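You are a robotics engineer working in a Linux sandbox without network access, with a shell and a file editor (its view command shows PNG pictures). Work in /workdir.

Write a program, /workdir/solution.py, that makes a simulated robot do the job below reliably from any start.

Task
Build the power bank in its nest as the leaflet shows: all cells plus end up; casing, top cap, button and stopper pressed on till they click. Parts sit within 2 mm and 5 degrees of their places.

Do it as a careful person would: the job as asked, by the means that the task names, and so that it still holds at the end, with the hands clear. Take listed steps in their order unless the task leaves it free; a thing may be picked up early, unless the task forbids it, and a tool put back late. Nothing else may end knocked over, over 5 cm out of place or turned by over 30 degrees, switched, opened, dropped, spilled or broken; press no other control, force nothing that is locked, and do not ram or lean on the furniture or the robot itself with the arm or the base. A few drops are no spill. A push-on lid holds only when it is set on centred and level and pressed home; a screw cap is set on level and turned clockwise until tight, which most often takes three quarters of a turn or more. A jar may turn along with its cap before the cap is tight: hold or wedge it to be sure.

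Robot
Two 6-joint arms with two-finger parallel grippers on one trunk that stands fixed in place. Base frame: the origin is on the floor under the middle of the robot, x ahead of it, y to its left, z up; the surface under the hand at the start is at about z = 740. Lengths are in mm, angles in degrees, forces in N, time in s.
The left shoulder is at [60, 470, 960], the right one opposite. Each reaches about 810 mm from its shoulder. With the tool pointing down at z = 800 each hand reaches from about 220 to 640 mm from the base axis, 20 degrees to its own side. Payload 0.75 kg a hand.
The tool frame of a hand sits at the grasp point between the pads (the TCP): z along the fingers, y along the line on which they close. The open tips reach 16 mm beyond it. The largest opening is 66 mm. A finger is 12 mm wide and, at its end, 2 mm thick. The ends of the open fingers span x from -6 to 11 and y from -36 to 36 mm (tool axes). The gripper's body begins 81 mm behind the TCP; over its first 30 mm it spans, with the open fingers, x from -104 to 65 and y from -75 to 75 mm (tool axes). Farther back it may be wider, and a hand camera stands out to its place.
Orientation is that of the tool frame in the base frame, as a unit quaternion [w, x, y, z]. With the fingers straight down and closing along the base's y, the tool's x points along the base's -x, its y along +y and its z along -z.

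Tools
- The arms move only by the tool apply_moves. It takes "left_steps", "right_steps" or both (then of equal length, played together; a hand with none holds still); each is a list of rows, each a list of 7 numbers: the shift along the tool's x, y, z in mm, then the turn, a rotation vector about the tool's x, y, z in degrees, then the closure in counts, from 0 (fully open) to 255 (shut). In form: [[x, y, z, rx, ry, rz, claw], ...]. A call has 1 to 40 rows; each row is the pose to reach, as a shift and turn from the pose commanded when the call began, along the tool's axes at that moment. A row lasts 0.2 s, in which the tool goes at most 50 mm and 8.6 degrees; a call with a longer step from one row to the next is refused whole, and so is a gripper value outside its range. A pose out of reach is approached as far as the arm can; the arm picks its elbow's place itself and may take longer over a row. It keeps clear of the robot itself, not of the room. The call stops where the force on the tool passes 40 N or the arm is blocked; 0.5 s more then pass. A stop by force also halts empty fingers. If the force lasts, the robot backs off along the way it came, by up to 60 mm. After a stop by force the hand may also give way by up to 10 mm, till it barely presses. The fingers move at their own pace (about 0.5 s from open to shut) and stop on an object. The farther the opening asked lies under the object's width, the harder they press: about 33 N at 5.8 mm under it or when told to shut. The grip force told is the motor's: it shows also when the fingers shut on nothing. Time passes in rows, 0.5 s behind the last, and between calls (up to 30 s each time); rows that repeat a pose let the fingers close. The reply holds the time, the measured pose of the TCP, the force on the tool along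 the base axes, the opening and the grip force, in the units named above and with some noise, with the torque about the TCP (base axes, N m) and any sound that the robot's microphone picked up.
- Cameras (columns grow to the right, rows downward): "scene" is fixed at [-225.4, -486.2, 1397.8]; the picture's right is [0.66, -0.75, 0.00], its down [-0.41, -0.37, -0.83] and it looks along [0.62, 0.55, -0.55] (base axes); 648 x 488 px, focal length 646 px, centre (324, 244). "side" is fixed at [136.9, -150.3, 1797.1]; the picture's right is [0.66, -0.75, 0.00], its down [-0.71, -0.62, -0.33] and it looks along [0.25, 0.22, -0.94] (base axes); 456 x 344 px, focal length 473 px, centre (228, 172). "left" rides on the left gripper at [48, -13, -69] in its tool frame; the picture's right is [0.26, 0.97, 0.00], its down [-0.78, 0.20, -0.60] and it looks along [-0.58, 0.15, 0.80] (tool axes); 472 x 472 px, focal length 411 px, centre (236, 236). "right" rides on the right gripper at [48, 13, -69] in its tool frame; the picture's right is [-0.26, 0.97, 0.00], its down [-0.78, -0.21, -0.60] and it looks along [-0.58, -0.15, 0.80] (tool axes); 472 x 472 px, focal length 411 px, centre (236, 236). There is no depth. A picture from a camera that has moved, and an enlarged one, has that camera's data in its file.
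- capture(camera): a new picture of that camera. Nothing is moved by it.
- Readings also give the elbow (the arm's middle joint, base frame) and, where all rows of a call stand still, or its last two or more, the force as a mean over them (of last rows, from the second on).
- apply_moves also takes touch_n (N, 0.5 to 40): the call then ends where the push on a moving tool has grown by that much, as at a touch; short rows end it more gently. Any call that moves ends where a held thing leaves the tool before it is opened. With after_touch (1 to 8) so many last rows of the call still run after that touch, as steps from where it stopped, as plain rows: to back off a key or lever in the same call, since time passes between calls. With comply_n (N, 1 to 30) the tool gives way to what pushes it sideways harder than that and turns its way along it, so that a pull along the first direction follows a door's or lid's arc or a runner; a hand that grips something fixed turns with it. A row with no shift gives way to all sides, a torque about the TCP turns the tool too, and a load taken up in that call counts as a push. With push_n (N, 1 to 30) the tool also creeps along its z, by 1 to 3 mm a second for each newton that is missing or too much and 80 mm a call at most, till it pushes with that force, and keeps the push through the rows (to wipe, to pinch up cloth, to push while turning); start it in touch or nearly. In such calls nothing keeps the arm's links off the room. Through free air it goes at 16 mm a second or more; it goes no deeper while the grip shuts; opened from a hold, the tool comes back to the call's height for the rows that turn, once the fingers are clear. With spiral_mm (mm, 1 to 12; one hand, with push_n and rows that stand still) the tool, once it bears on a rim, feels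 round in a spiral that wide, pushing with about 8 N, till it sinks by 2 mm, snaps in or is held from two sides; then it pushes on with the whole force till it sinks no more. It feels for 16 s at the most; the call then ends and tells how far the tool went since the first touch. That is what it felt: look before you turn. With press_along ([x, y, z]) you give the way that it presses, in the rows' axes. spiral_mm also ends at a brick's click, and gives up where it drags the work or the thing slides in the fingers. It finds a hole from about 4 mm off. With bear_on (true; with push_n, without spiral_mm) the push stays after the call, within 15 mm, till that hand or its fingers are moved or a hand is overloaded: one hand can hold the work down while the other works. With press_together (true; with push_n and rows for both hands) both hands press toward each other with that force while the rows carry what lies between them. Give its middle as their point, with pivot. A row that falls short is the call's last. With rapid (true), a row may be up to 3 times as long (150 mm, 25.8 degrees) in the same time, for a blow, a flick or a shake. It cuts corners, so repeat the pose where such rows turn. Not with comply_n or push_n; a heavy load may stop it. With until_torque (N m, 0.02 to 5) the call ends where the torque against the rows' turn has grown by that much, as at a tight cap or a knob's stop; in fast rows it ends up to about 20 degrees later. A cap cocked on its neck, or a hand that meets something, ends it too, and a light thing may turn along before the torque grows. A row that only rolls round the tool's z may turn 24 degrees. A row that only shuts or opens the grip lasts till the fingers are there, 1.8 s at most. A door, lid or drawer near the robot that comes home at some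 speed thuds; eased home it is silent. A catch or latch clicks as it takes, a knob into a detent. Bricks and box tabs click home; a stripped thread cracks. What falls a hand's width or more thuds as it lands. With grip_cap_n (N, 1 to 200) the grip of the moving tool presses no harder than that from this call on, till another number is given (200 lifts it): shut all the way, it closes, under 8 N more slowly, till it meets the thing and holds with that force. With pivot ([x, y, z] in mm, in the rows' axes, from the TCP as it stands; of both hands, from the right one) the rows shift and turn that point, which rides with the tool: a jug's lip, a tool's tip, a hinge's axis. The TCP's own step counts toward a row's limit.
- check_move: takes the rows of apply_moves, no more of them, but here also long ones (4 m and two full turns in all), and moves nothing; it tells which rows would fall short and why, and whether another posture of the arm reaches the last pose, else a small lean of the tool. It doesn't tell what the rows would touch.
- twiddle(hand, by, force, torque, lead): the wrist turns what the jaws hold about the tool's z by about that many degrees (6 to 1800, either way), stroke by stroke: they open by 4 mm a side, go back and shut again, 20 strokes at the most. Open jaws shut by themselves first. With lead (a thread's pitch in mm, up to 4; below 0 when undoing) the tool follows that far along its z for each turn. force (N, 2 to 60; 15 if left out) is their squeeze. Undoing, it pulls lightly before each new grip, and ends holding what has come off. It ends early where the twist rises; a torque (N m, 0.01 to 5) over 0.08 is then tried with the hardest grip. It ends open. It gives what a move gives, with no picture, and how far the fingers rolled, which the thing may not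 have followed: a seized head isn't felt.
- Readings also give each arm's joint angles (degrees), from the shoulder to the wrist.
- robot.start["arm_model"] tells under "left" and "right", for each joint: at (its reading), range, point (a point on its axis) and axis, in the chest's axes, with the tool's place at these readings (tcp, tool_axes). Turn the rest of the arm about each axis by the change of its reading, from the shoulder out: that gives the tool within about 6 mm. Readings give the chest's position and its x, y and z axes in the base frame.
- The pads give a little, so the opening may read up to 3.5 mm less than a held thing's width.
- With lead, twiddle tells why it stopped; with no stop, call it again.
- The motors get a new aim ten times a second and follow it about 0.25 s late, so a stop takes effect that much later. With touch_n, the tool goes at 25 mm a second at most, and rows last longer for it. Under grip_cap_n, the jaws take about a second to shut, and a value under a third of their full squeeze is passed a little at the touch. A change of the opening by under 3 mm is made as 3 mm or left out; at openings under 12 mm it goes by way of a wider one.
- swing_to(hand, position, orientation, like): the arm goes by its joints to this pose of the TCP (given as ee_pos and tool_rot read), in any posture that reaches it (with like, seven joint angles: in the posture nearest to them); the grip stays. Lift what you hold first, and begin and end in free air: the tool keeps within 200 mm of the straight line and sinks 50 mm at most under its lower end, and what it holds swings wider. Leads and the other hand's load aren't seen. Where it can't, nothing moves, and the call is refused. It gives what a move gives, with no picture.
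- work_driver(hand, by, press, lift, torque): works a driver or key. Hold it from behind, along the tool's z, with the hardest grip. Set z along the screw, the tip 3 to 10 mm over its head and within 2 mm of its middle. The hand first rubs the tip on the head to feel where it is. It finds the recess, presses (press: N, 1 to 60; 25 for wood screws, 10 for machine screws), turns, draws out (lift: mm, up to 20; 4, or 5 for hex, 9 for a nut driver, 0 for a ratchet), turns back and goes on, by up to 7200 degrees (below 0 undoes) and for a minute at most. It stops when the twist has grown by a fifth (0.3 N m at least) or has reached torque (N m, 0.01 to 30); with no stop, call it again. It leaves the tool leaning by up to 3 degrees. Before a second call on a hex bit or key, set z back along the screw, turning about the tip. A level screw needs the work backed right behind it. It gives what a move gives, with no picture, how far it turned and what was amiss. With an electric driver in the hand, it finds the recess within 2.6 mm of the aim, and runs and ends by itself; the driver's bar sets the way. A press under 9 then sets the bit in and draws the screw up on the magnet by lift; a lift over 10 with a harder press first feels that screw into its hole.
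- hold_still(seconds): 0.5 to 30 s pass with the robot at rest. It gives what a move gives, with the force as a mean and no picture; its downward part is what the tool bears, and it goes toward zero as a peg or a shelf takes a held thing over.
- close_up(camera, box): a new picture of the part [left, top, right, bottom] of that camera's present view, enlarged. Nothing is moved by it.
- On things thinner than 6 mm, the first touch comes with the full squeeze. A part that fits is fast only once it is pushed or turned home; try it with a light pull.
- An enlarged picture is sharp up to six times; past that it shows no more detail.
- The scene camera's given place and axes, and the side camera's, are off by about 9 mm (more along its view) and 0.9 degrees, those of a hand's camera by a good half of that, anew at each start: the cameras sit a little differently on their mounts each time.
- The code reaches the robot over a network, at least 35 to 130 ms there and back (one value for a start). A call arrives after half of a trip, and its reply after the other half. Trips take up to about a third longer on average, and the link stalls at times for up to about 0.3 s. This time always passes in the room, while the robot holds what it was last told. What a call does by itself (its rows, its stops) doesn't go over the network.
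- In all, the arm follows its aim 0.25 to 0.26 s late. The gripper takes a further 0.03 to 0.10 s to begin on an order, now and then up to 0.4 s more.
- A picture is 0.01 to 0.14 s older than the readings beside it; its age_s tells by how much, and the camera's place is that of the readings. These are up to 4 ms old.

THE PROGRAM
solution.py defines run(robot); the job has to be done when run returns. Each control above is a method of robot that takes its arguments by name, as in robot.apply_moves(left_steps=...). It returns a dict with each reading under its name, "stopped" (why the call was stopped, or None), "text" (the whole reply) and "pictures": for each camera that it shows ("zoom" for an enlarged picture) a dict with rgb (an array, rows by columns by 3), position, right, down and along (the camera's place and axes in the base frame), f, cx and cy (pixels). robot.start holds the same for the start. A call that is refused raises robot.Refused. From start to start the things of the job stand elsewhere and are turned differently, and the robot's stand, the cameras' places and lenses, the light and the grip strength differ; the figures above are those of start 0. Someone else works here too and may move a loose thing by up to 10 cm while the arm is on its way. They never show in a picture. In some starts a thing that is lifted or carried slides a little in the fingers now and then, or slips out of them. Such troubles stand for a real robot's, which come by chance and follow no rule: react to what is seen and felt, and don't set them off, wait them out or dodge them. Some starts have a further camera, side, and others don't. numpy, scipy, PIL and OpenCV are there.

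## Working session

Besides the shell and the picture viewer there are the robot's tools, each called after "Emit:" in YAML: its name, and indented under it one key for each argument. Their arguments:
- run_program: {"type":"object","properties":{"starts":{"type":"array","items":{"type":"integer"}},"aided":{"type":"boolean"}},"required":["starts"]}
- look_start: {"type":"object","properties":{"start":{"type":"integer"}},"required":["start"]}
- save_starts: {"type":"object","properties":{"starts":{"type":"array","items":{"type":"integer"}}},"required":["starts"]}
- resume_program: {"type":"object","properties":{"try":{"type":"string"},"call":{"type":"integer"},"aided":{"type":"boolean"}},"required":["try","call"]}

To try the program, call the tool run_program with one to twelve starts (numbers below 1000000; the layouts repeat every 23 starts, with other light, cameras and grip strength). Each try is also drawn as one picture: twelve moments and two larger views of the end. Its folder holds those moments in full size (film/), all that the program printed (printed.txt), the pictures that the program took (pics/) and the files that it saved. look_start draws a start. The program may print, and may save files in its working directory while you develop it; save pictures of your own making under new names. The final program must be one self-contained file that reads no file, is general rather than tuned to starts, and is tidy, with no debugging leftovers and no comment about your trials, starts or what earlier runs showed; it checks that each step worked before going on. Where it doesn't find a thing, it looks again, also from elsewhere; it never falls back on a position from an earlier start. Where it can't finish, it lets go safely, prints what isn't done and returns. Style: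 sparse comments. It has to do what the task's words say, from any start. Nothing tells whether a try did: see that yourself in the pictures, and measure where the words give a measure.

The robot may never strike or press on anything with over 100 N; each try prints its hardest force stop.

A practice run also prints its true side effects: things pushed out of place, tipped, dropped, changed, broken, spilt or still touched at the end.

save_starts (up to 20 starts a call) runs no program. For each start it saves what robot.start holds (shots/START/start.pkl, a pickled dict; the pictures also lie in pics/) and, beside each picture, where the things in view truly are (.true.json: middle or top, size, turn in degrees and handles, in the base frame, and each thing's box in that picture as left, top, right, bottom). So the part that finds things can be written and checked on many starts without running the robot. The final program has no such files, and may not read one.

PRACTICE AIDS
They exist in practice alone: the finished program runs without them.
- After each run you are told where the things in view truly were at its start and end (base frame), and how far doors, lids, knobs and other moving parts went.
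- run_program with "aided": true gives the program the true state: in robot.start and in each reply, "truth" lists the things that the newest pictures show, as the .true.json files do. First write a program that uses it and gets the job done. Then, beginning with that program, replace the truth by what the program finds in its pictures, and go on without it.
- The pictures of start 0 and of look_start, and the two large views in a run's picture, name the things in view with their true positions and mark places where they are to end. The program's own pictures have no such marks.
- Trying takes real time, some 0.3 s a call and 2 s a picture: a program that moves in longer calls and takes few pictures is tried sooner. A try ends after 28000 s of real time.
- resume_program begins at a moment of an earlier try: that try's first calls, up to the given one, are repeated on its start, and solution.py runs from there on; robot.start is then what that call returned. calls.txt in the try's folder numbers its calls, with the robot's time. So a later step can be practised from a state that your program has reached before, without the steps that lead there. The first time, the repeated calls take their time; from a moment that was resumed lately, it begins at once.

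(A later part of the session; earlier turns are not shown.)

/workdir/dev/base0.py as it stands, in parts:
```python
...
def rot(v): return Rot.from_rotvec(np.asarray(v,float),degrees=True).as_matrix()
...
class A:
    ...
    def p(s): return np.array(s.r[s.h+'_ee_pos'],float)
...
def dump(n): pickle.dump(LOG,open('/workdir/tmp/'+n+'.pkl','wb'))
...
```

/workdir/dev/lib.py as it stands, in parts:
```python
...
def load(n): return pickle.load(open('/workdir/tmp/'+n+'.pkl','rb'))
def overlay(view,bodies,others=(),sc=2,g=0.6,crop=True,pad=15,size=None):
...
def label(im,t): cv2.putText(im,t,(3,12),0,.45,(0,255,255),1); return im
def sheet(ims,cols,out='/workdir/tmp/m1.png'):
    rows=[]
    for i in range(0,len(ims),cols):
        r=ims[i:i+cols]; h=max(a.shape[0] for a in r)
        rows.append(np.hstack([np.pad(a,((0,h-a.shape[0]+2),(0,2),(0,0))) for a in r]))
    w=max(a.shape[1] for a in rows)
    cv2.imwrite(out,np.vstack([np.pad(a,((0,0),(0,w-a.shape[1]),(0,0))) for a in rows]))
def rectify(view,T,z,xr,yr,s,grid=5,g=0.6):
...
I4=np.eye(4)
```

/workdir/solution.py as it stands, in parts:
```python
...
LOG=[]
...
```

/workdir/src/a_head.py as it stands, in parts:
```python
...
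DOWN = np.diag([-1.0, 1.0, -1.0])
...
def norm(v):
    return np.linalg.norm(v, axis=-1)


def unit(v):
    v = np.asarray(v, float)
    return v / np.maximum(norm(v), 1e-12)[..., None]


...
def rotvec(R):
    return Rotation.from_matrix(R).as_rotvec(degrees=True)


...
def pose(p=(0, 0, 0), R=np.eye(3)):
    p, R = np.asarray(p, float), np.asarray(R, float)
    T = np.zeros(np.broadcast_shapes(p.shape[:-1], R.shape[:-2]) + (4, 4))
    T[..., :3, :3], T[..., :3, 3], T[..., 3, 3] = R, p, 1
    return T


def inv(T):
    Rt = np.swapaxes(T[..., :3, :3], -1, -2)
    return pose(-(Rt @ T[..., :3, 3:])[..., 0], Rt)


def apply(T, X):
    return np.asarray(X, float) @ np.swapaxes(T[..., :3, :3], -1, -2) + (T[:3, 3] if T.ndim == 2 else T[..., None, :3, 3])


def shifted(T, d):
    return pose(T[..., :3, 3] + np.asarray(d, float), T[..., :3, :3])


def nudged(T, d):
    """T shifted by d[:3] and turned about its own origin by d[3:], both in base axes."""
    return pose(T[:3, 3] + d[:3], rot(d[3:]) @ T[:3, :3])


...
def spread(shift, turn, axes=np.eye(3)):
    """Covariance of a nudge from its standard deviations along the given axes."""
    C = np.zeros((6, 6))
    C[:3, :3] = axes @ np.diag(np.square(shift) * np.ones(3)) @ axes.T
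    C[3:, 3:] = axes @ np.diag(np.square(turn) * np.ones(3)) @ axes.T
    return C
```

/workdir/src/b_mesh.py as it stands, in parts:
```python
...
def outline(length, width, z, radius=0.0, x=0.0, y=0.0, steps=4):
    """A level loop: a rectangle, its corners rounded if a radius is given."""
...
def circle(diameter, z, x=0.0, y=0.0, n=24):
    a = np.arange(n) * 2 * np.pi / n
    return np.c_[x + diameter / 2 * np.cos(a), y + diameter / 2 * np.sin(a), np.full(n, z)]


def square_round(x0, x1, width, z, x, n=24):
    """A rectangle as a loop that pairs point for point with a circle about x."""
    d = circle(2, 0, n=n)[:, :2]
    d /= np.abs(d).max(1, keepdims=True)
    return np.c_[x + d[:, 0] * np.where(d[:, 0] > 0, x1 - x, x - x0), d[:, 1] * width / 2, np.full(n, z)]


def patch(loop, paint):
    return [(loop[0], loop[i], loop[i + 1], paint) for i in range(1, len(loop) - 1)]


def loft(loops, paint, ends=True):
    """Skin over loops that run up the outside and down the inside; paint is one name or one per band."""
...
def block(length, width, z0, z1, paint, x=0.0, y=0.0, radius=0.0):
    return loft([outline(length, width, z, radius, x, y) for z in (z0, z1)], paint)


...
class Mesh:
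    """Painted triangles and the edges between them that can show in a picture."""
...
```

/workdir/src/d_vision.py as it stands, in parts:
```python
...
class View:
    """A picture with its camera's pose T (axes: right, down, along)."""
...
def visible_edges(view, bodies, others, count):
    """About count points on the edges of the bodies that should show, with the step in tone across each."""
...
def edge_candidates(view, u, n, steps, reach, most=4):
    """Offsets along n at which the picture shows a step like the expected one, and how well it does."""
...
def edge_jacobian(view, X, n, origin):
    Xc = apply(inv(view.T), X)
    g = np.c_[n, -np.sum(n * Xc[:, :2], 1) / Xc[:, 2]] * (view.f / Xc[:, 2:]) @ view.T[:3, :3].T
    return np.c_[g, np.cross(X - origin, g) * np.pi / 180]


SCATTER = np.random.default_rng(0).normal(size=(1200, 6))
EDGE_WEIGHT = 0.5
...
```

View /workdir/tmp/m1.png

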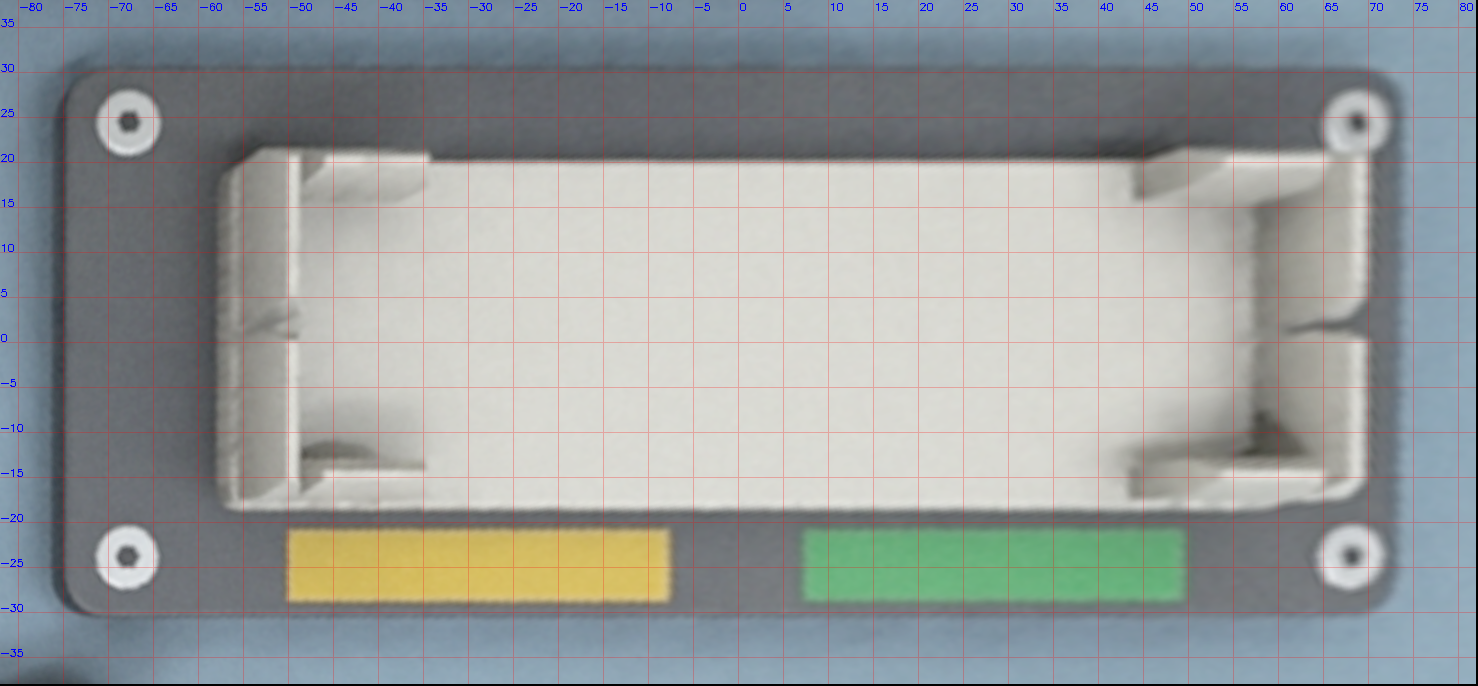

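```bash
cd /workdir; cat > dev/models.py <<'E'
# parametric models (dev): P holds the dimensions
P=dict(nL=149.,nW=61.,nPL=117.,nPW=36.,nSx=68.,nSy=24.3,nSd=7.,nTx=28.7,nTy=24.7,nTl=42.5,nTw=8.,nH=11.,nWl=15.,nSh=.6,nP=4.,
 bL=110.,bW=29.,bF=3.,bRL=106.8,bRW=25.8,bIL=104.8,bIW=23.,bH=11.,bFl=3.,
 gL=104.,gW=22.,gH=2.,gD=12.5,gP=20.,gT=.5,
 kL=104.,kW=22.,kH=12.,kD=18.8,kP=20.,kC=.5,
 cD=18.,cH=65.,cR=14.5,cN=7.5,cC=1.,
 oL=104.,oW=22.,oH=8.,oR=10.,oT=15.,oIW=12.,oIL=96.,oD=18.8,oP=20.,oPl=9.,oPw=8.,oPt=1.3,
 rL=100.,rW=19.,rH=2.,rSl=92.,rSw=5.,
 dL=100.,dW=19.,dH=1.6,dA=-26.,dAl=14.,dAw=6.5,dAh=8.,dC=0.,dCl=9.,dCw=3.4,dCh=7.,dQ=15.,dQl=10.,dQh=4.5,dS=34.,dSl=6.,dSh=3.5,dK1=-41.,dK2=43.,dK3=-12.,
 sL=110.,sW=29.,sH=82.,sT=1.,sR=3.,
 tL=110.,tW=29.,tF=3.,tH=10.,tRL=106.8,tRW=25.8,tA=-26.,tAl=13.,tAw=5.,tB=32.,tBl=7.,tC=0.,tCl=11.,tCw=5.2,tD=10.5,tDp=3.8,tDd=1.8,tO=1.,
 uD=13.,uS=6.,uH=12.,uZ=4.5,uT=4.,uC=1.8,
 pL=17.,pW=10.4,pH=12.,pZ=4.5,pSl=12.4,pSw=4.6,pC=1.8,pT=1.,pR=3.)
if os.path.exists('/workdir/dev/P.json'): P.update(json.load(open('/workdir/dev/P.json')))
def slab(L,W,z0,z1,r,c,paint):
    return loft([outline(L-2*c,W-2*c,z0,r-c),outline(L,W,z0+c,r),outline(L,W,z1-c,r),outline(L-2*c,W-2*c,z1,r-c)],paint)
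def ring(outer,inner,paint): return loft([outer,inner],paint,ends=False)
def m_nest(p):
    z=-p.nP
    f=block(p.nL,p.nW,z-6,z,'base',radius=5)+block(p.nPL,p.nPW,z,0,'white')
    for sx,sy in itertools.product((-1,1),repeat=2):
        f+=loft([circle(p.nSd,h,sx*p.nSx,sy*p.nSy,16) for h in (z,z+p.nSh)],'silver')
        f+=block(p.nWl,3,0,p.nH,'white',sx*(p.nPL-p.nWl)/2,sy*(p.nPW-3)/2)+block(3,p.nPW/2-4,0,p.nH,'white',sx*(p.nPL-3)/2,sy*(p.nPW/4-1))
    for sx,c in((1,'green'),(-1,'yellow')): f+=patch(outline(p.nTl,p.nTw,z+.1,0,sx*p.nTx,-p.nTy),c)
    return f
def m_bottom(p):
    return loft([outline(p.bL-1,p.bW-1,0,3),outline(p.bL,p.bW,.5,3.5),outline(p.bL,p.bW,p.bF,3.5),outline(p.bRL,p.bRW,p.bF,1.5),outline(p.bRL,p.bRW,p.bH,1.5),outline(p.bIL,p.bIW,p.bH,.1),outline(p.bIL,p.bIW,p.bFl,.1)],'black')
def m_green(p):
    return block(p.gL,p.gW,0,p.gH,'pcb')+sum((loft([circle(p.gD,z,k*p.gP) for z in(p.gH,p.gH+p.gT)],'silver') for k in range(-2,3)),[])
def bored(L,W,H,D,pitch,c,paint):
    f=loft([outline(L,W,0),outline(L,W,H)],paint,ends=False)
    for k in range(-2,3):
        x=k*pitch; x0=-L/2 if k==-2 else x-pitch/2; x1=L/2 if k==2 else x+pitch/2
        f+=loft([square_round(x0,x1,W,H,x),circle(D+2*c,H,x),circle(D,H-c,x),circle(D,0,x),square_round(x0,x1,W,0,x)],paint,ends=False)
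    return f
def m_black(p): return bored(p.kL,p.kW,p.kH,p.kD,p.kP,p.kC,'black')
def m_cell(p):
    H=p.cH-.6
    return loft([circle(p.cD-2*p.cC,0,n=32),circle(p.cD,p.cC,n=32),circle(p.cD,H-p.cC,n=32),circle(p.cD-2*p.cC,H,n=32)],'purple')+patch(circle(p.cR,H+.05),'white')+loft([circle(p.cN,z) for z in(H,p.cH)],'silver')
def m_orange(p):
    f=bored(p.oL,p.oW,p.oH,p.oD,p.oP,.01,'orange')+loft([outline(p.oL,p.oW,p.oH),outline(p.oL,p.oW,p.oR),outline(p.oIL,p.oIW,p.oR),outline(p.oIL,p.oIW,p.oH),outline(p.oL,p.oW,p.oH)],'orange',ends=False)
    for sx,sy in itertools.product((-1,1),repeat=2):
        f+=block(p.oPl,p.oPt,p.oR,p.oT,'orange',sx*(p.oL-p.oPl)/2,sy*(p.oW-p.oPt)/2)+block(p.oPt,p.oPw,p.oR,p.oT,'orange',sx*(p.oL-p.oPt)/2,sy*(p.oW-p.oPw)/2)
    return f
def m_red(p): return block(p.rL,p.rW,0,p.rH,'red')+patch(outline(p.rSl,p.rSw,p.rH+.1),'silver')
def m_board(p):
    h=p.dH
    f=block(p.dL,p.dW,0,h,'blue')+block(p.dAl,p.dAw,h,h+p.dAh,'silver',p.dA)+patch(outline(p.dAl-1.8,p.dAw-1.8,h+p.dAh+.05,0,p.dA),'hole')
    f+=block(p.dCl,p.dCw,h,h+p.dCh,'silver',p.dC,radius=p.dCw/2-.05)+block(p.dQl,p.dQl,h,h+p.dQh,'ink',p.dQ,radius=2)+block(p.dSl,p.dSl,h,h+p.dSh,'silver',p.dS)
    f+=loft([circle(3.5,z,p.dS,n=12) for z in(h+p.dSh,11)],'hole')
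    return f
def m_casing(p):
    o=[outline(p.sL,p.sW,z,p.sR) for z in(0,p.sH)]; i=[outline(p.sL-2*p.sT,p.sW-2*p.sT,z,p.sR-p.sT) for z in(p.sH,0)]
    return loft(o+i+o[:1],'grey',ends=False)
def m_top(p):
    H=p.tH; z=H+.05
    f=loft([outline(p.tRL,p.tRW,0,1.5),outline(p.tRL,p.tRW,H-p.tF,1.5),outline(p.tL,p.tW,H-p.tF,3.5),outline(p.tL,p.tW,H-.5,3.5),outline(p.tL-1,p.tW-1,H,3)],'black')
    for x,l,w in((p.tA,p.tAl,p.tAw),(p.tB,p.tBl,p.tBl)):
        f+=ring(outline(l+2*p.tO,w+2*p.tO,z,1,x),outline(l,w,z,.05,x),'silver')
    f+=ring(outline(p.tCl,p.tCw,z,p.tCw/2-.01,p.tC),outline(p.tCl-2*p.tO,p.tCw-2*p.tO,z,p.tCw/2-p.tO-.01,p.tC),'silver')
    for k in range(4): f+=patch(circle(p.tDd,z,p.tD+k*p.tDp,n=8),'silver')
    return f
def m_button(p):
    return loft([circle(d,z) for d,z in((p.uT,0),(p.uS,p.uC),(p.uS,p.uZ),(p.uD-1,p.uZ),(p.uD,p.uZ+.5),(p.uD,p.uH-.5),(p.uD-1,p.uH))],'green')
def m_stopper(p):
    return loft([outline(p.pSl-2*p.pT,p.pSw-2*p.pT,0),outline(p.pSl,p.pSw,p.pC),outline(p.pSl,p.pSw,p.pZ)],'yellow')+slab(p.pL,p.pW,p.pZ,p.pH,p.pR,.5,'yellow')
MK={'nest':m_nest,'bottom cap':m_bottom,'green contact plate':m_green,'black cell holder':m_black,'round cell':m_cell,'orange cell holder':m_orange,'red contact plate':m_red,'control board':m_board,'outer casing':m_casing,'top cap':m_top,'power button':m_button,'dust stopper':m_stopper}
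PFX=dict(zip(MK,'nbgkcordstup'))
from types import SimpleNamespace as NS
def mesh_of(n,p=None): return Mesh(MK[n](NS(**(p or P))))
E
cat > dev/t2.py <<'E'
exec(open('/workdir/dev/lib.py').read()); exec(open('/workdir/dev/models.py').read())
L=load('e2'); tr={t['name']:t for e in L for t in e['truth']}
ims=[];out={}
for i,e in enumerate(L):
    if not e['tag'].endswith('_z'): continue
    n=e['tag'][:-3]; m=mesh_of(n); v=View(e['pic']); vf=View(L[i-1]['pic'])
    if n=='nest': G=pose((447,150,750),rot((0,0,-90)))
    else: G=pose(np.array(tr[n]['centre'])-[0,0,m.hi[2]/2],rot((0,0,tr[n]['yaw'])))
    t=time.time(); best=None
    for dx,dy in itertools.product((-24,0,24),repeat=2):
        f=Fit([vf],[(m,I4)],shifted(G,(dx,dy,0)),spread(10,3),count=120,rounds=3)
        if best is None or f.score*f.points**.3>best.score*best.points**.3: best=f
    t1=time.time()
    f=Fit([v],[(m,I4)],best.T,spread(5,3),count=500)
    print(i,n,'%.2f %.2f'%(best.score,f.score),f.points,gap(f.T,G),'%.2f %.2f'%(t1-t,time.time()-t1))
    out[i]=(n,f.T)
    ims.append(label(overlay(v,[(m,f.T)],size=310),str(i)))
sheet(ims,6); pickle.dump(out,open('tmp/fit2.pkl','wb'))
E
python3 dev/t2.py
```

```text
1 bottom cap 0.67 0.70 361 [ 2.98 -3.05 -9.25 -0.54 -0.69  4.09] 0.12 0.05
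3 bottom cap 0.65 0.60 633 [  4.02   6.04 -17.75  -0.25  -2.17   4.93] 0.14 0.06
5 bottom cap 0.66 0.64 542 [ 9.68 -7.51  3.2  -2.63 -1.59  4.8 ] 0.13 0.06
7 green contact plate 0.52 0.51 815 [  2.77  -5.53   0.7   -0.97 -12.36   3.85] 0.19 0.04
9 green contact plate 0.54 0.53 783 [-10.67   2.94  -1.03  -2.69   4.5    3.89] 0.20 0.03
11 green contact plate 0.74 0.62 783 [13.11 -5.21  2.78 -4.27 -3.32  4.46] 0.20 0.03
13 orange cell holder 0.28 0.25 558 [ 6.04 -3.87 -7.9   6.45  0.6   3.46] 0.19 0.06
15 orange cell holder 0.52 0.43 508 [-7.52  5.36 -5.77  1.38  0.93  3.76] 0.18 0.03
17 orange cell holder 0.26 0.27 453 [-1.19 32.46  5.25  0.43 -0.49  4.5 ] 0.18 0.05
19 black cell holder 0.44 0.46 576 [-1.78 -5.24  4.75  0.27  1.99  3.33] 0.20 0.06
21 black cell holder 0.50 0.44 724 [-7.11  6.95 -7.68 -2.1   1.    3.46] 0.19 0.04
23 black cell holder 0.52 0.48 840 [ 6.95 -6.68  3.09 -3.16 -1.27  4.86] 0.20 0.06
25 nest 0.34 0.34 659 [ -8.04 -27.35   5.12  -2.03  -2.97   3.45] 0.19 0.07
27 nest 0.50 0.52 756 [ -8.07 -19.78  -7.19  -2.14  -2.77   3.81] 0.18 0.07
29 nest 0.44 0.40 709 [  1.78 -26.16  12.79  -3.15  -1.53   4.32] 0.17 0.03
31 control board 0.67 0.53 736 [-4.93 14.07  4.63 -3.16  3.55  1.41] 0.18 0.03
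33 control board 0.41 0.40 684 [-6.79  1.58 -3.46 -3.88  4.17 -3.37] 0.18 0.04
35 control board 0.56 0.42 716 [-6.21  8.8   3.06  1.96  3.36  1.06] 0.19 0.03
37 red contact plate 0.80 0.75 687 [-1.57 12.95 -0.2   3.75 -1.92  3.08] 0.17 0.05
39 red contact plate 0.63 0.56 611 [ 10.77   3.85 -19.74  -0.46  -1.77   0.22] 0.18 0.03
41 red contact plate 0.76 0.59 628 [-3.56  8.24 -2.84  2.04 -3.26  1.16] 0.16 0.05
43 top cap 0.55 0.60 593 [-1.35 13.68  5.32  2.56  0.01  2.43] 0.16 0.04
45 top cap 0.81 0.79 638 [-4.04  0.24 -1.1   1.28  0.93  1.24] 0.17 0.03
47 top cap 0.62 0.58 644 [-3.19  4.91  8.54  0.9  -1.35  1.52] 0.16 0.03
```

View /workdir/tmp/m1.png

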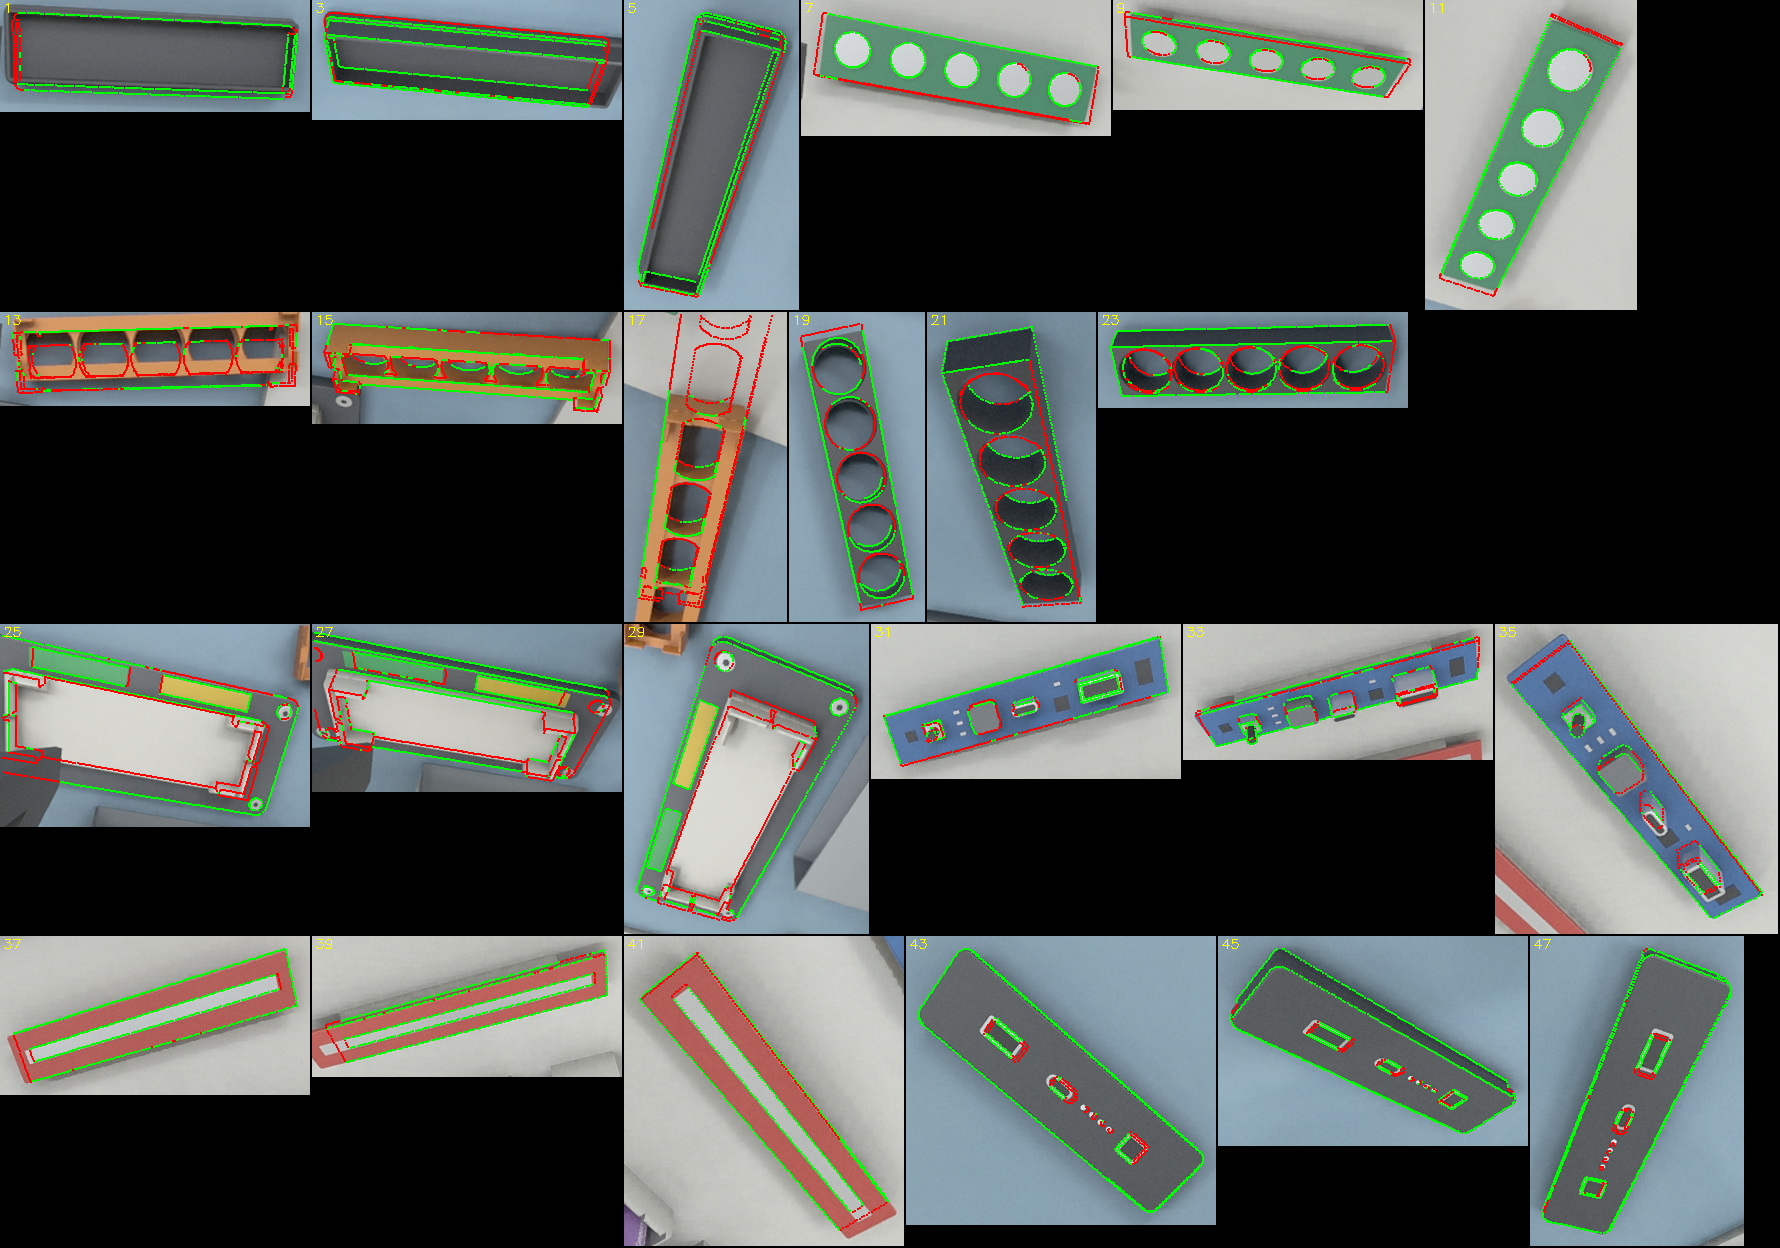

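```bash
cd /workdir; python3 - <<'E'
s=open('src/d_vision.py').read()
i=s.index('SCATTER =')
s=s[:i]+'''SCATTER = np.random.default_rng(0).normal(size=(800, 6))
EDGE_WEIGHT = 0.5


class Fit:
    """The pose T at which a rigid group of (mesh, pose in the group) best matches the views.

    cov is the covariance of the guess; others are (mesh, pose) that may hide the group.
    score is the share of expected edge points found, info what the pictures alone tell about T.
    """

    def __init__(self, views, group, guess, cov, others=(), count=300, rounds=4):
        self.T, self.score, self.points, self.info = guess, 0.0, 0, np.zeros((6, 6))
        prior, search = np.linalg.inv(cov), cov
        for _ in range(rounds):
            bodies = [(mesh, self.T @ local) for mesh, local in group]
            rows = []
            for view in views:
                X, u, n, steps = visible_edges(view, bodies, list(others), count)
                if len(X):
                    J = edge_jacobian(view, X, n, self.T[:3, 3])
                    sigma = np.percentile(np.sqrt(np.sum(J @ search * J, 1)), 90)
                    reach = int(np.clip(2.5 * sigma + 2, 4, 45))
                    rows.append((J, *edge_candidates(view, u, n, steps, reach), np.full(len(J), reach)))
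            if sum(len(r[0]) for r in rows) < 12:
                self.score, self.points = 0.0, 0
                return
            J, offset, score, reach = (np.concatenate(x) for x in zip(*rows))
            step = self.settle(J, offset, score, reach.max(), search, prior, gap(self.T, guess))
            self.T = nudged(self.T, step)
            motion = np.abs(J @ step).max()
            if motion < 1.0:
                break
            search = np.linalg.inv(prior + J.T @ J / len(J) / min(0.4 * motion + 0.7, 6) ** 2)

    def settle(self, J, offset, score, reach, search, prior, past):
        # Edges of a rare direction, such as a long part's ends, get as much say as all the others.
        leverage = np.sum(J @ np.linalg.inv(J.T @ J + np.linalg.inv(search) * len(J) / 4) * J, 1)
        say = leverage / leverage.sum() / 2 + 0.5 / len(J)
        d = np.zeros((1, 6))
        width = max(reach / 6, 1.2)
        if reach > 5:
            some = np.unique(np.searchsorted(np.cumsum(say), (np.arange(160) + 0.5) / 160))
            t = np.arange(-reach - 1, reach + 2)
            root = np.linalg.cholesky(search).T
            for sigma, scale, kept in ((width, 1.2, 20), (max(width / 2, 1.0), 0.4, 8)):
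                table = (score[some, None] * np.exp(-0.5 * ((t[:, None] - offset[some, None]) / sigma) ** 2)).max(-1)
                table[:, [0, -1]] = 0
                tries = np.r_[d, np.resize(d, SCATTER.shape) + SCATTER @ root * scale]
                at = np.clip(np.rint(tries @ J[some].T).astype(int) + reach + 1, 0, len(t) - 1)
                d = tries[np.argsort(-table[np.arange(len(table)), at].sum(1))[:kept]]
            d = np.r_[d, np.zeros((1, 6))]
        for sigma in np.r_[np.geomspace(max(0.7 * width, 1.3), 0.7, 4 if reach <= 5 else 7), 0.6, 0.6]:
            r = offset - (d @ J.T)[..., None]
            w = score * np.exp(-0.5 * (r / sigma) ** 2)
            found = w.max(-1)
            w *= EDGE_WEIGHT * min(1, 1 / sigma) / (w.sum(-1, keepdims=True) + 0.25)
            H = J.T @ (w.sum(-1)[..., None] * J)
            d = d + np.linalg.solve(H + prior, ((w * r).sum(-1) @ J - (past + d) @ prior)[..., None])[..., 0]
        best = np.argmax(found @ say * min(len(J), 80) - 0.5 * np.sum((past + d) @ prior * (past + d), 1))
        self.score, self.points, self.info = found[best] @ say, len(J), H[best]
        return d[best]

'''
open('src/d_vision.py','w').write(s)
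E
cat >> dev/models.py <<'E'
P0=dict(fZ=16.,fX0=-2.3,fX1=7.8,fT=1.2,fA0=-18.5,fA1=21.,fI=3.7,fO=21.,fG=0.)
for k in P0: P.setdefault(k,P0[k])
def m_finger(p,sg=1):
    secs=[(-57,-17,24,6,25),(-50,-25,32,5.6,25),(-40,-24,32,4.8,24.5),(-33,-21,27,4.2,23),(-27,p.fA0,p.fA1,p.fI,p.fO),(p.fZ,p.fX0,p.fX1,p.fG,p.fG+p.fT)]
    return loft([outline(x1-x0,o-i,z,0,(x0+x1)/2,sg*(o+i)/2) for z,x0,x1,i,o in secs],'finger')
def mount(h):
    sg=-1 if h=='left' else 1
    c=np.array([48,12.6*sg,-69.4]); al=unit(-c); r=unit(np.array([-c[1],c[0],0])); return pose(c,np.c_[r,np.cross(al,r),al])
def fingers(view,h,w,grow=0):
    G=view.T@inv(mount(h)); return [(Mesh(m_finger(NS(**P),sg)),G@pose((0,sg*w/2,0))) for sg in(-1,1)]
E
python3 - <<'E'
import json
json.dump(dict(gP=20.4,gD=13.,kP=20.4,oP=20.4,kD=19.,oD=19.,nPW=37.,nPL=118.,rSl=90.,tA=-26.5,tC=-2.,tB=28.,tD=8.,tDp=3.7),open('/workdir/dev/P.json','w'))
E
python3 dev/t2.py | awk '{print}' | cut -c1-90
```

```text
1 bottom cap 0.64 0.79 360 [ 0.5  -5.39 -3.51 -0.7  -0.    4.1 ] 0.15 0.03
3 bottom cap 0.59 0.51 634 [-7.06  7.72 -7.56 -1.13 -0.57  4.27] 0.21 0.04
5 bottom cap 0.65 0.58 575 [ 9.72 -7.66  2.94 -2.85 -0.97  4.76] 0.17 0.04
7 green contact plate 0.71 0.61 809 [ 2.69 -5.08 -4.33 -0.6  -9.31  3.84] 0.24 0.04
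9 green contact plate 0.59 0.55 779 [-6.63  3.66 -4.85 -2.68  3.07  3.9 ] 0.24 0.02
11 green contact plate 0.80 0.73 784 [13.6  -6.4   1.17 -3.08 -3.12  4.66] 0.24 0.04
13 orange cell holder 0.24 0.21 566 [ 6.08 -3.72 -8.94  9.01  0.89  3.4 ] 0.24 0.08
15 orange cell holder 0.53 0.44 495 [-5.87  5.42 -7.25  0.81  0.44  3.02] 0.23 0.04
17 orange cell holder 0.43 0.40 540 [10.23 -5.57  5.45  2.05 -0.99  4.6 ] 0.24 0.04
19 black cell holder 0.43 0.46 658 [-1.74 -4.85  1.47  0.27  2.69  3.4 ] 0.24 0.04
21 black cell holder 0.54 0.44 717 [-6.63  6.96 -8.36 -2.04  1.04  3.48] 0.24 0.03
23 black cell holder 0.58 0.53 859 [ 7.06 -7.74  1.71 -3.73 -0.72  4.41] 0.24 0.05
25 nest 0.40 0.39 696 [ -8.24 -28.06   7.51  -2.27  -0.86   3.39] 0.25 0.02
27 nest 0.46 0.40 746 [-12.7  -18.56  -2.01  -2.53  -0.78   3.49] 0.28 0.05
29 nest 0.53 0.47 665 [  1.75 -26.15  12.78  -3.01  -1.6    4.31] 0.21 0.03
31 control board 0.66 0.54 738 [-4.93 14.05  4.62 -3.04  3.53  1.43] 0.22 0.04
33 control board 0.40 0.40 684 [-6.93  1.61 -3.33 -3.92  4.27 -3.43] 0.24 0.04
35 control board 0.55 0.43 718 [-6.25  8.77  3.16  1.87  3.44  1.02] 0.25 0.06
37 red contact plate 0.73 0.67 693 [-2.02 12.43  3.51  0.45  0.26  2.83] 0.23 0.02
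39 red contact plate 0.64 0.66 667 [-6.91  0.6  -3.17  0.18  3.3   0.94] 0.22 0.03
41 red contact plate 0.75 0.57 646 [-4.84  7.83  0.91  5.72  1.74  2.46] 0.23 0.03
43 top cap 0.55 0.60 595 [-1.35 13.69  5.32  2.63  0.01  2.44] 0.22 0.04
45 top cap 0.79 0.76 641 [-4.03  0.26 -1.08  1.28  0.92  1.25] 0.22 0.02
47 top cap 0.65 0.58 643 [-3.18  4.91  8.55  0.87 -1.4   1.51] 0.20 0.04
```

```bash
cd /workdir; cat > dev/t3.py <<'E'
exec(open('/workdir/dev/lib.py').read()); exec(open('/workdir/dev/models.py').read())
L=load('e2'); F=load('fit2')
ims=[]
for i,z in((43,10),(31,1.6),(13,10),(19,12),(7,2),(1,11)):
    ims.append(rectify(View(L[i]['pic']),F[i][1],z,(-58,58),(-17,17),8))
sheet(ims,2)
E
python3 dev/t3.py
```

```text
(no output)
```

View /workdir/tmp/m1.png

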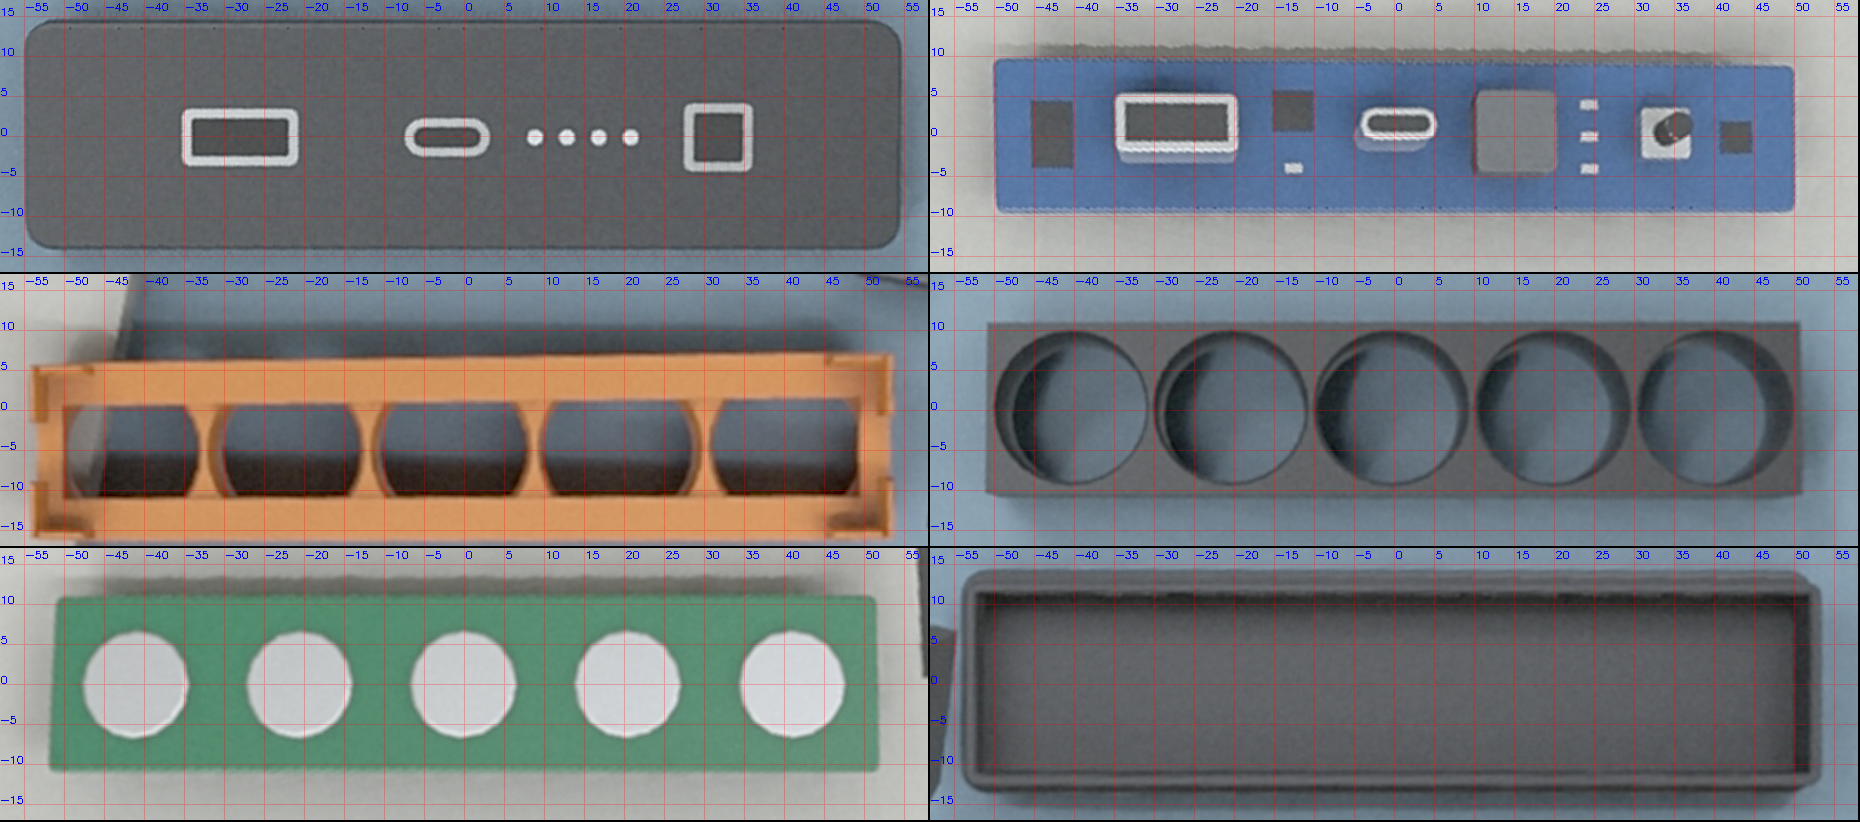

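```bash
cd /workdir; cat > src/e_kin.py <<'E'

# ---------------------------------------------------------------- arm kinematics

UPPER, UPPER_LEAN, FOREARM, HAND = 305.9, 11.25, 300.0, 199.7
FLANGE = np.array([[0.0, 0, 1], [0, 1, 0], [-1, 0, 0]])
LOWER_LIMIT = np.array([-100.0, -60, 8, -170, 12, -171])
UPPER_LIMIT = np.array([100.0, 68.5, 165, 170, 122, 171])


def about(axis, degrees):
    a = np.radians(degrees)
    i, j = (axis + 1) % 3, (axis + 2) % 3
    R = np.zeros(np.shape(a) + (3, 3))
    R[..., axis, axis] = 1
    R[..., i, i] = R[..., j, j] = np.cos(a)
    R[..., j, i], R[..., i, j] = np.sin(a), -np.sin(a)
    return R


def chain(shoulder, q):
    """Tool pose, and a point and the axis of each joint, for joint angles q (..., 6)."""
    q = np.moveaxis(np.asarray(q, float), -1, 0)
    base = about(2, q[0])
    elbow = shoulder + UPPER * (base @ about(1, q[1] + UPPER_LEAN))[..., 2]
    fore = base @ about(1, q[1] + q[2] - 90)
    wrist = elbow + FOREARM * fore[..., 0]
    rolled = fore @ about(0, q[3])
    R = rolled @ about(1, q[4]) @ about(0, q[5]) @ FLANGE
    points = np.stack(np.broadcast_arrays(shoulder, shoulder, elbow, wrist, wrist, wrist), -2)
    axes = np.stack([base[..., 2], base[..., 1], base[..., 1], fore[..., 0], rolled[..., 1], R[..., 2]], -2)
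    return pose(wrist + HAND * R[..., 2], R), points, axes


def solve_joints(shoulder, T):
    """Joint angles for tool poses T (..., 4, 4), elbow up; nan where the arm is too short."""
    w = T[..., :3, 3] - HAND * T[..., :3, 2] - shoulder
    r = norm(w)
    with np.errstate(invalid='ignore'):
        lift = np.degrees(np.arccos((UPPER ** 2 + r ** 2 - FOREARM ** 2) / (2 * UPPER * r)))
        bend = np.degrees(np.arccos((r ** 2 - UPPER ** 2 - FOREARM ** 2) / (2 * UPPER * FOREARM)))
    q0 = np.degrees(np.arctan2(w[..., 1], w[..., 0]))
    q1 = np.degrees(np.arccos(w[..., 2] / r)) - lift - UPPER_LEAN
    q2 = bend + UPPER_LEAN
    M = np.swapaxes(about(2, q0) @ about(1, q1 + q2 - 90), -1, -2) @ T[..., :3, :3] @ FLANGE.T
    wrist = np.degrees([np.arctan2(M[..., 1, 0], -M[..., 2, 0]), np.arccos(np.clip(M[..., 0, 0], -1, 1)),
                        np.arctan2(M[..., 0, 1], M[..., 0, 2])])
    return np.stack([q0, q1, q2, *wrist], -1)

E
cat > dev/build.sh <<'E'
#!/bin/bash
# build.sh [files...] -> solution.py
cd /workdir; cat "$@" > solution.py; python3 -m py_compile solution.py && wc -l solution.py
E
chmod +x dev/build.sh
cat > dev/x5.py <<'E'
import pickle,time
def run(robot):
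    tr=robot.start['truth']; rng=np.random.default_rng(int(tr[0]['centre'][0])); LOG=[]; MOV=[]
    r=robot.start
    def meas(h):
        q=list(r[h+'_tool_rot']); return pose(r[h+'_ee_pos'],Rotation.from_quat(q[1:]+q[:1]).as_matrix())
    SH={'left':np.array([60,470,960.]),'right':np.array([60,-470,960.])}
    C={h:meas(h) for h in SH}; claw={h:0 for h in SH}
    def go(h,q,hold=0):
        nonlocal r
        q0=solve_joints(SH[h],C[h]); n=1
        while True:
            Ts=chain(SH[h],np.linspace(q0,q,n+1))[0]; D=inv(Ts[:-1])@Ts[1:]
            if norm(D[:,:3,3]).max()<48 and norm(rotvec(D[:,:3,:3])).max()<8.2: break
            n+=1
        for k in range(1,n+1,36):
            D=inv(C[h])@Ts[k:k+36]; rows=np.c_[D[:,:3,3],rotvec(D[:,:3,:3]),np.full(len(D),claw[h])].tolist()
            r=robot.apply_moves(**{h+'_steps':rows+rows[-1:]*hold}); C[h]=Ts[k:k+36][-1]
            if r['stopped']: print(r['stopped'])
        MOV.append(dict(h=h,C=C[h],M=meas(h),r={k:v for k,v in r.items() if k not in('pictures','truth')}))
    for h,o in (('left','right'),('right','left')):
        sg=-1 if h=='left' else 1
        go(o,np.array([0,-10,85,0,100,0.]))
        c=np.array([48,13*sg,-69.]); al=unit(-c); ray=unit(al+np.array([-.78,-.2*sg,-.6])*(160-236)/411)
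        k=0
        while k<42:
            t=tr[rng.integers(len(tr))]; X=np.array(t['centre'])
            if 'mat' in t['name']: X=np.array([490,t['centre'][1]+240,750]) if 'cell' in t['name'] else X
            R=rot([0,0,rng.uniform(-180,180)])@rot([0,rng.uniform(-25,35),0])@rot([rng.uniform(-20,20),0,0])@DOWN
            T=pose(X-R@(c+ray*rng.uniform(210,330)),R); q=solve_joints(SH[h],T)
            if not np.all((q>LOWER_LIMIT+4)&(q<UPPER_LIMIT-4)): continue
            path=chain(SH[h],np.linspace(solve_joints(SH[h],C[h]),q,12))[0]
            P=apply(path,[(0,0,16),(0,40,16),(0,-40,16),(-110,0,-100),(65,0,-75),(0,80,-70),(0,-80,-70)])
            if P[...,2].min()<850 or (P[...,0]-0.4*(P[...,2]-740)).max()>530 or P[...,0].min()<200 or (P[...,1]*sg).max()>230: continue
            if abs(q[5]-solve_joints(SH[h],C[h])[5])>130: continue
            k+=1; claw[h]=[0,0,0,255,150][k%5]
            go(h,q,2 if claw[h] or k%5==0 else 0)
            if k%2:
                for amp in (0.3,1.0):
                    go(h,solve_joints(SH[h],C[h])+rng.choice([-1,1],6)*amp*np.array([1,1,1,1.5,1.5,1.5]))
            p=robot.capture(camera=h); e=dict(tag=t['name'],cam=h,pic=p['pictures'][h],r=MOV[-1]['r'],truth=p['truth'],C=C[h],mov=len(MOV)-1); LOG.append(e)
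            if k%2==0:
                e['zoom']=robot.close_up(camera=h,box=[116,30,356,270])['pictures']['zoom']
    pickle.dump((LOG,MOV),open('log.pkl','wb'))
E
dev/build.sh src/a_head.py src/e_kin.py dev/x5.py; python3 - <<'E'
exec(open('/workdir/dev/lib.py').read())
for s in (0,5,17):
    d=pickle.load(open(f'/workdir/shots/{s}/start.pkl','rb'))
    for h,sg in(('left',-1),('right',1)):
        q=np.array(d['arm_model'][h]['at'])[[0,1,3,4,5,6]]*[sg,1,1,sg,1,sg]; sh=np.array([60,-470*sg,960.])
        T=chain(sh,q)[0]; print(T[:3,3]-d['arm_model'][h]['tcp']-[0,0,960],np.abs(T[:3,:3].T-d['arm_model'][h]['tool_axes']).max().round(4),solve_joints(sh,T)-q)
E
```

```text
182 solution.py
[ 0.03 -0.13  0.01] 0.0008 [ 0. -0. -0. -0.  0.  0.]
[-0.02  0.13  0.03] 0.0009 [0. 0. 0. 0. 0. 0.]
[-0.02 -0.1   0.09] 0.0009 [ 0.  0. -0.  0.  0.  0.]
[-0.04  0.08  0.12] 0.0008 [ 0.  0.  0.  0. -0.  0.]
[-0.01 -0.09  0.14] 0.0009 [ 0. -0.  0. -0.  0.  0.]
[-0.    0.15 -0.06] 0.0009 [ 0.  0. -0. -0. -0. -0.]
```

Emit:
run_program:
  starts: [13,2,22,21]
  aided: true

```text
start 13: the simulator could not run this start; take another

start 2: the simulator could not run this start; take another

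start 22: the program ran to its end; ended at 307 s after 296 calls; force stops 0; side effects: none; picture: runs/008_start22/film.png
truly, at the start (base frame, mm): bottom cap middle [419.0, 186.0, 745.0], turned 46.0 degrees; green contact plate middle [387.0, 331.0, 754.0], turned -94.0 degrees; black cell holder middle [312.0, 185.0, 746.0], turned 84.0 degrees; round cell middle [504.0, 2.0, 778.0], turned -27.0 degrees; round cell middle [345.0, -52.0, 778.0], turned -70.0 degrees; round cell middle [572.0, -145.0, 778.0], turned -90.0 degrees; round cell middle [685.0, -176.0, 772.0], turned -38.0 degrees; round cell middle [364.0, -237.0, 778.0], turned 158.0 degrees; orange cell holder middle [567.0, 195.0, 751.0], turned 73.0 degrees; red contact plate middle [508.0, -145.0, 754.0], turned -90.0 degrees; control board middle [452.0, -145.0, 758.0], turned -90.0 degrees; outer casing middle [389.0, 87.0, 754.0], turned 24.0 degrees; top cap middle [398.0, -328.0, 745.0], turned -5.0 degrees; power button middle [466.0, -10.0, 746.0], turned -51.0 degrees; dust stopper middle [280.0, -85.0, 746.0], turned -45.0 degrees; cell mat middle [450.0, -145.0, 750.0], turned -90.0 degrees
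truly, at the end (base frame, mm): bottom cap middle [419.0, 186.0, 745.0], turned 46.0 degrees; green contact plate middle [387.0, 331.0, 754.0], turned -94.0 degrees; black cell holder middle [312.0, 185.0, 746.0], turned 84.0 degrees; round cell middle [504.0, 2.0, 778.0], turned -27.0 degrees; round cell middle [345.0, -52.0, 778.0], turned -70.0 degrees; round cell middle [572.0, -145.0, 778.0], turned -90.0 degrees; round cell middle [685.0, -176.0, 772.0], turned -38.0 degrees; round cell middle [364.0, -237.0, 778.0], turned 158.0 degrees; orange cell holder middle [567.0, 195.0, 751.0], turned 73.0 degrees; red contact plate middle [508.0, -145.0, 754.0], turned -90.0 degrees; control board middle [452.0, -145.0, 758.0], turned -90.0 degrees; outer casing middle [389.0, 87.0, 754.0], turned 24.0 degrees; top cap middle [398.0, -328.0, 745.0], turned -5.0 degrees; power button middle [466.0, -10.0, 746.0], turned -51.0 degrees; dust stopper middle [280.0, -85.0, 746.0], turned -45.0 degrees; cell mat middle [450.0, -145.0, 750.0], turned -90.0 degrees

start 21: the simulator could not run this start; take another
```

```bash
cd /workdir; ls runs; for d in runs/008*; do echo $d; ls $d; ls $d/pics | wc -l; cat $d/printed.txt | head; tail -2 $d/calls.txt; done; free -m; df -h /workdir | tail -1
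```

```text
003_start16
004_start7
005_start7
006_start15
006_start17
007_start7
008_start13
008_start2
008_start21
008_start22
runs/008_start13
pics
printed.txt
solution.py
58
runs/008_start2
pics
printed.txt
solution.py
70
runs/008_start21
pics
printed.txt
solution.py
16
runs/008_start22
calls.txt
film
film.png
log.pkl
pics
printed.txt
solution.py
260
295 306.9 s capture
296 307.0 s close_up
               total        used        free      shared  buff/cache   available
Mem:            3984         289        3587          13         326        3695
Swap:              0           0           0
/dev/vda        252G  1.8G   80G   3% /tail: cannot open 'runs/008_start13/calls.txt' for reading: No such file or directory
tail: cannot open 'runs/008_start2/calls.txt' for reading: No such file or directory
tail: cannot open 'runs/008_start21/calls.txt' for reading: No such file or directory
```

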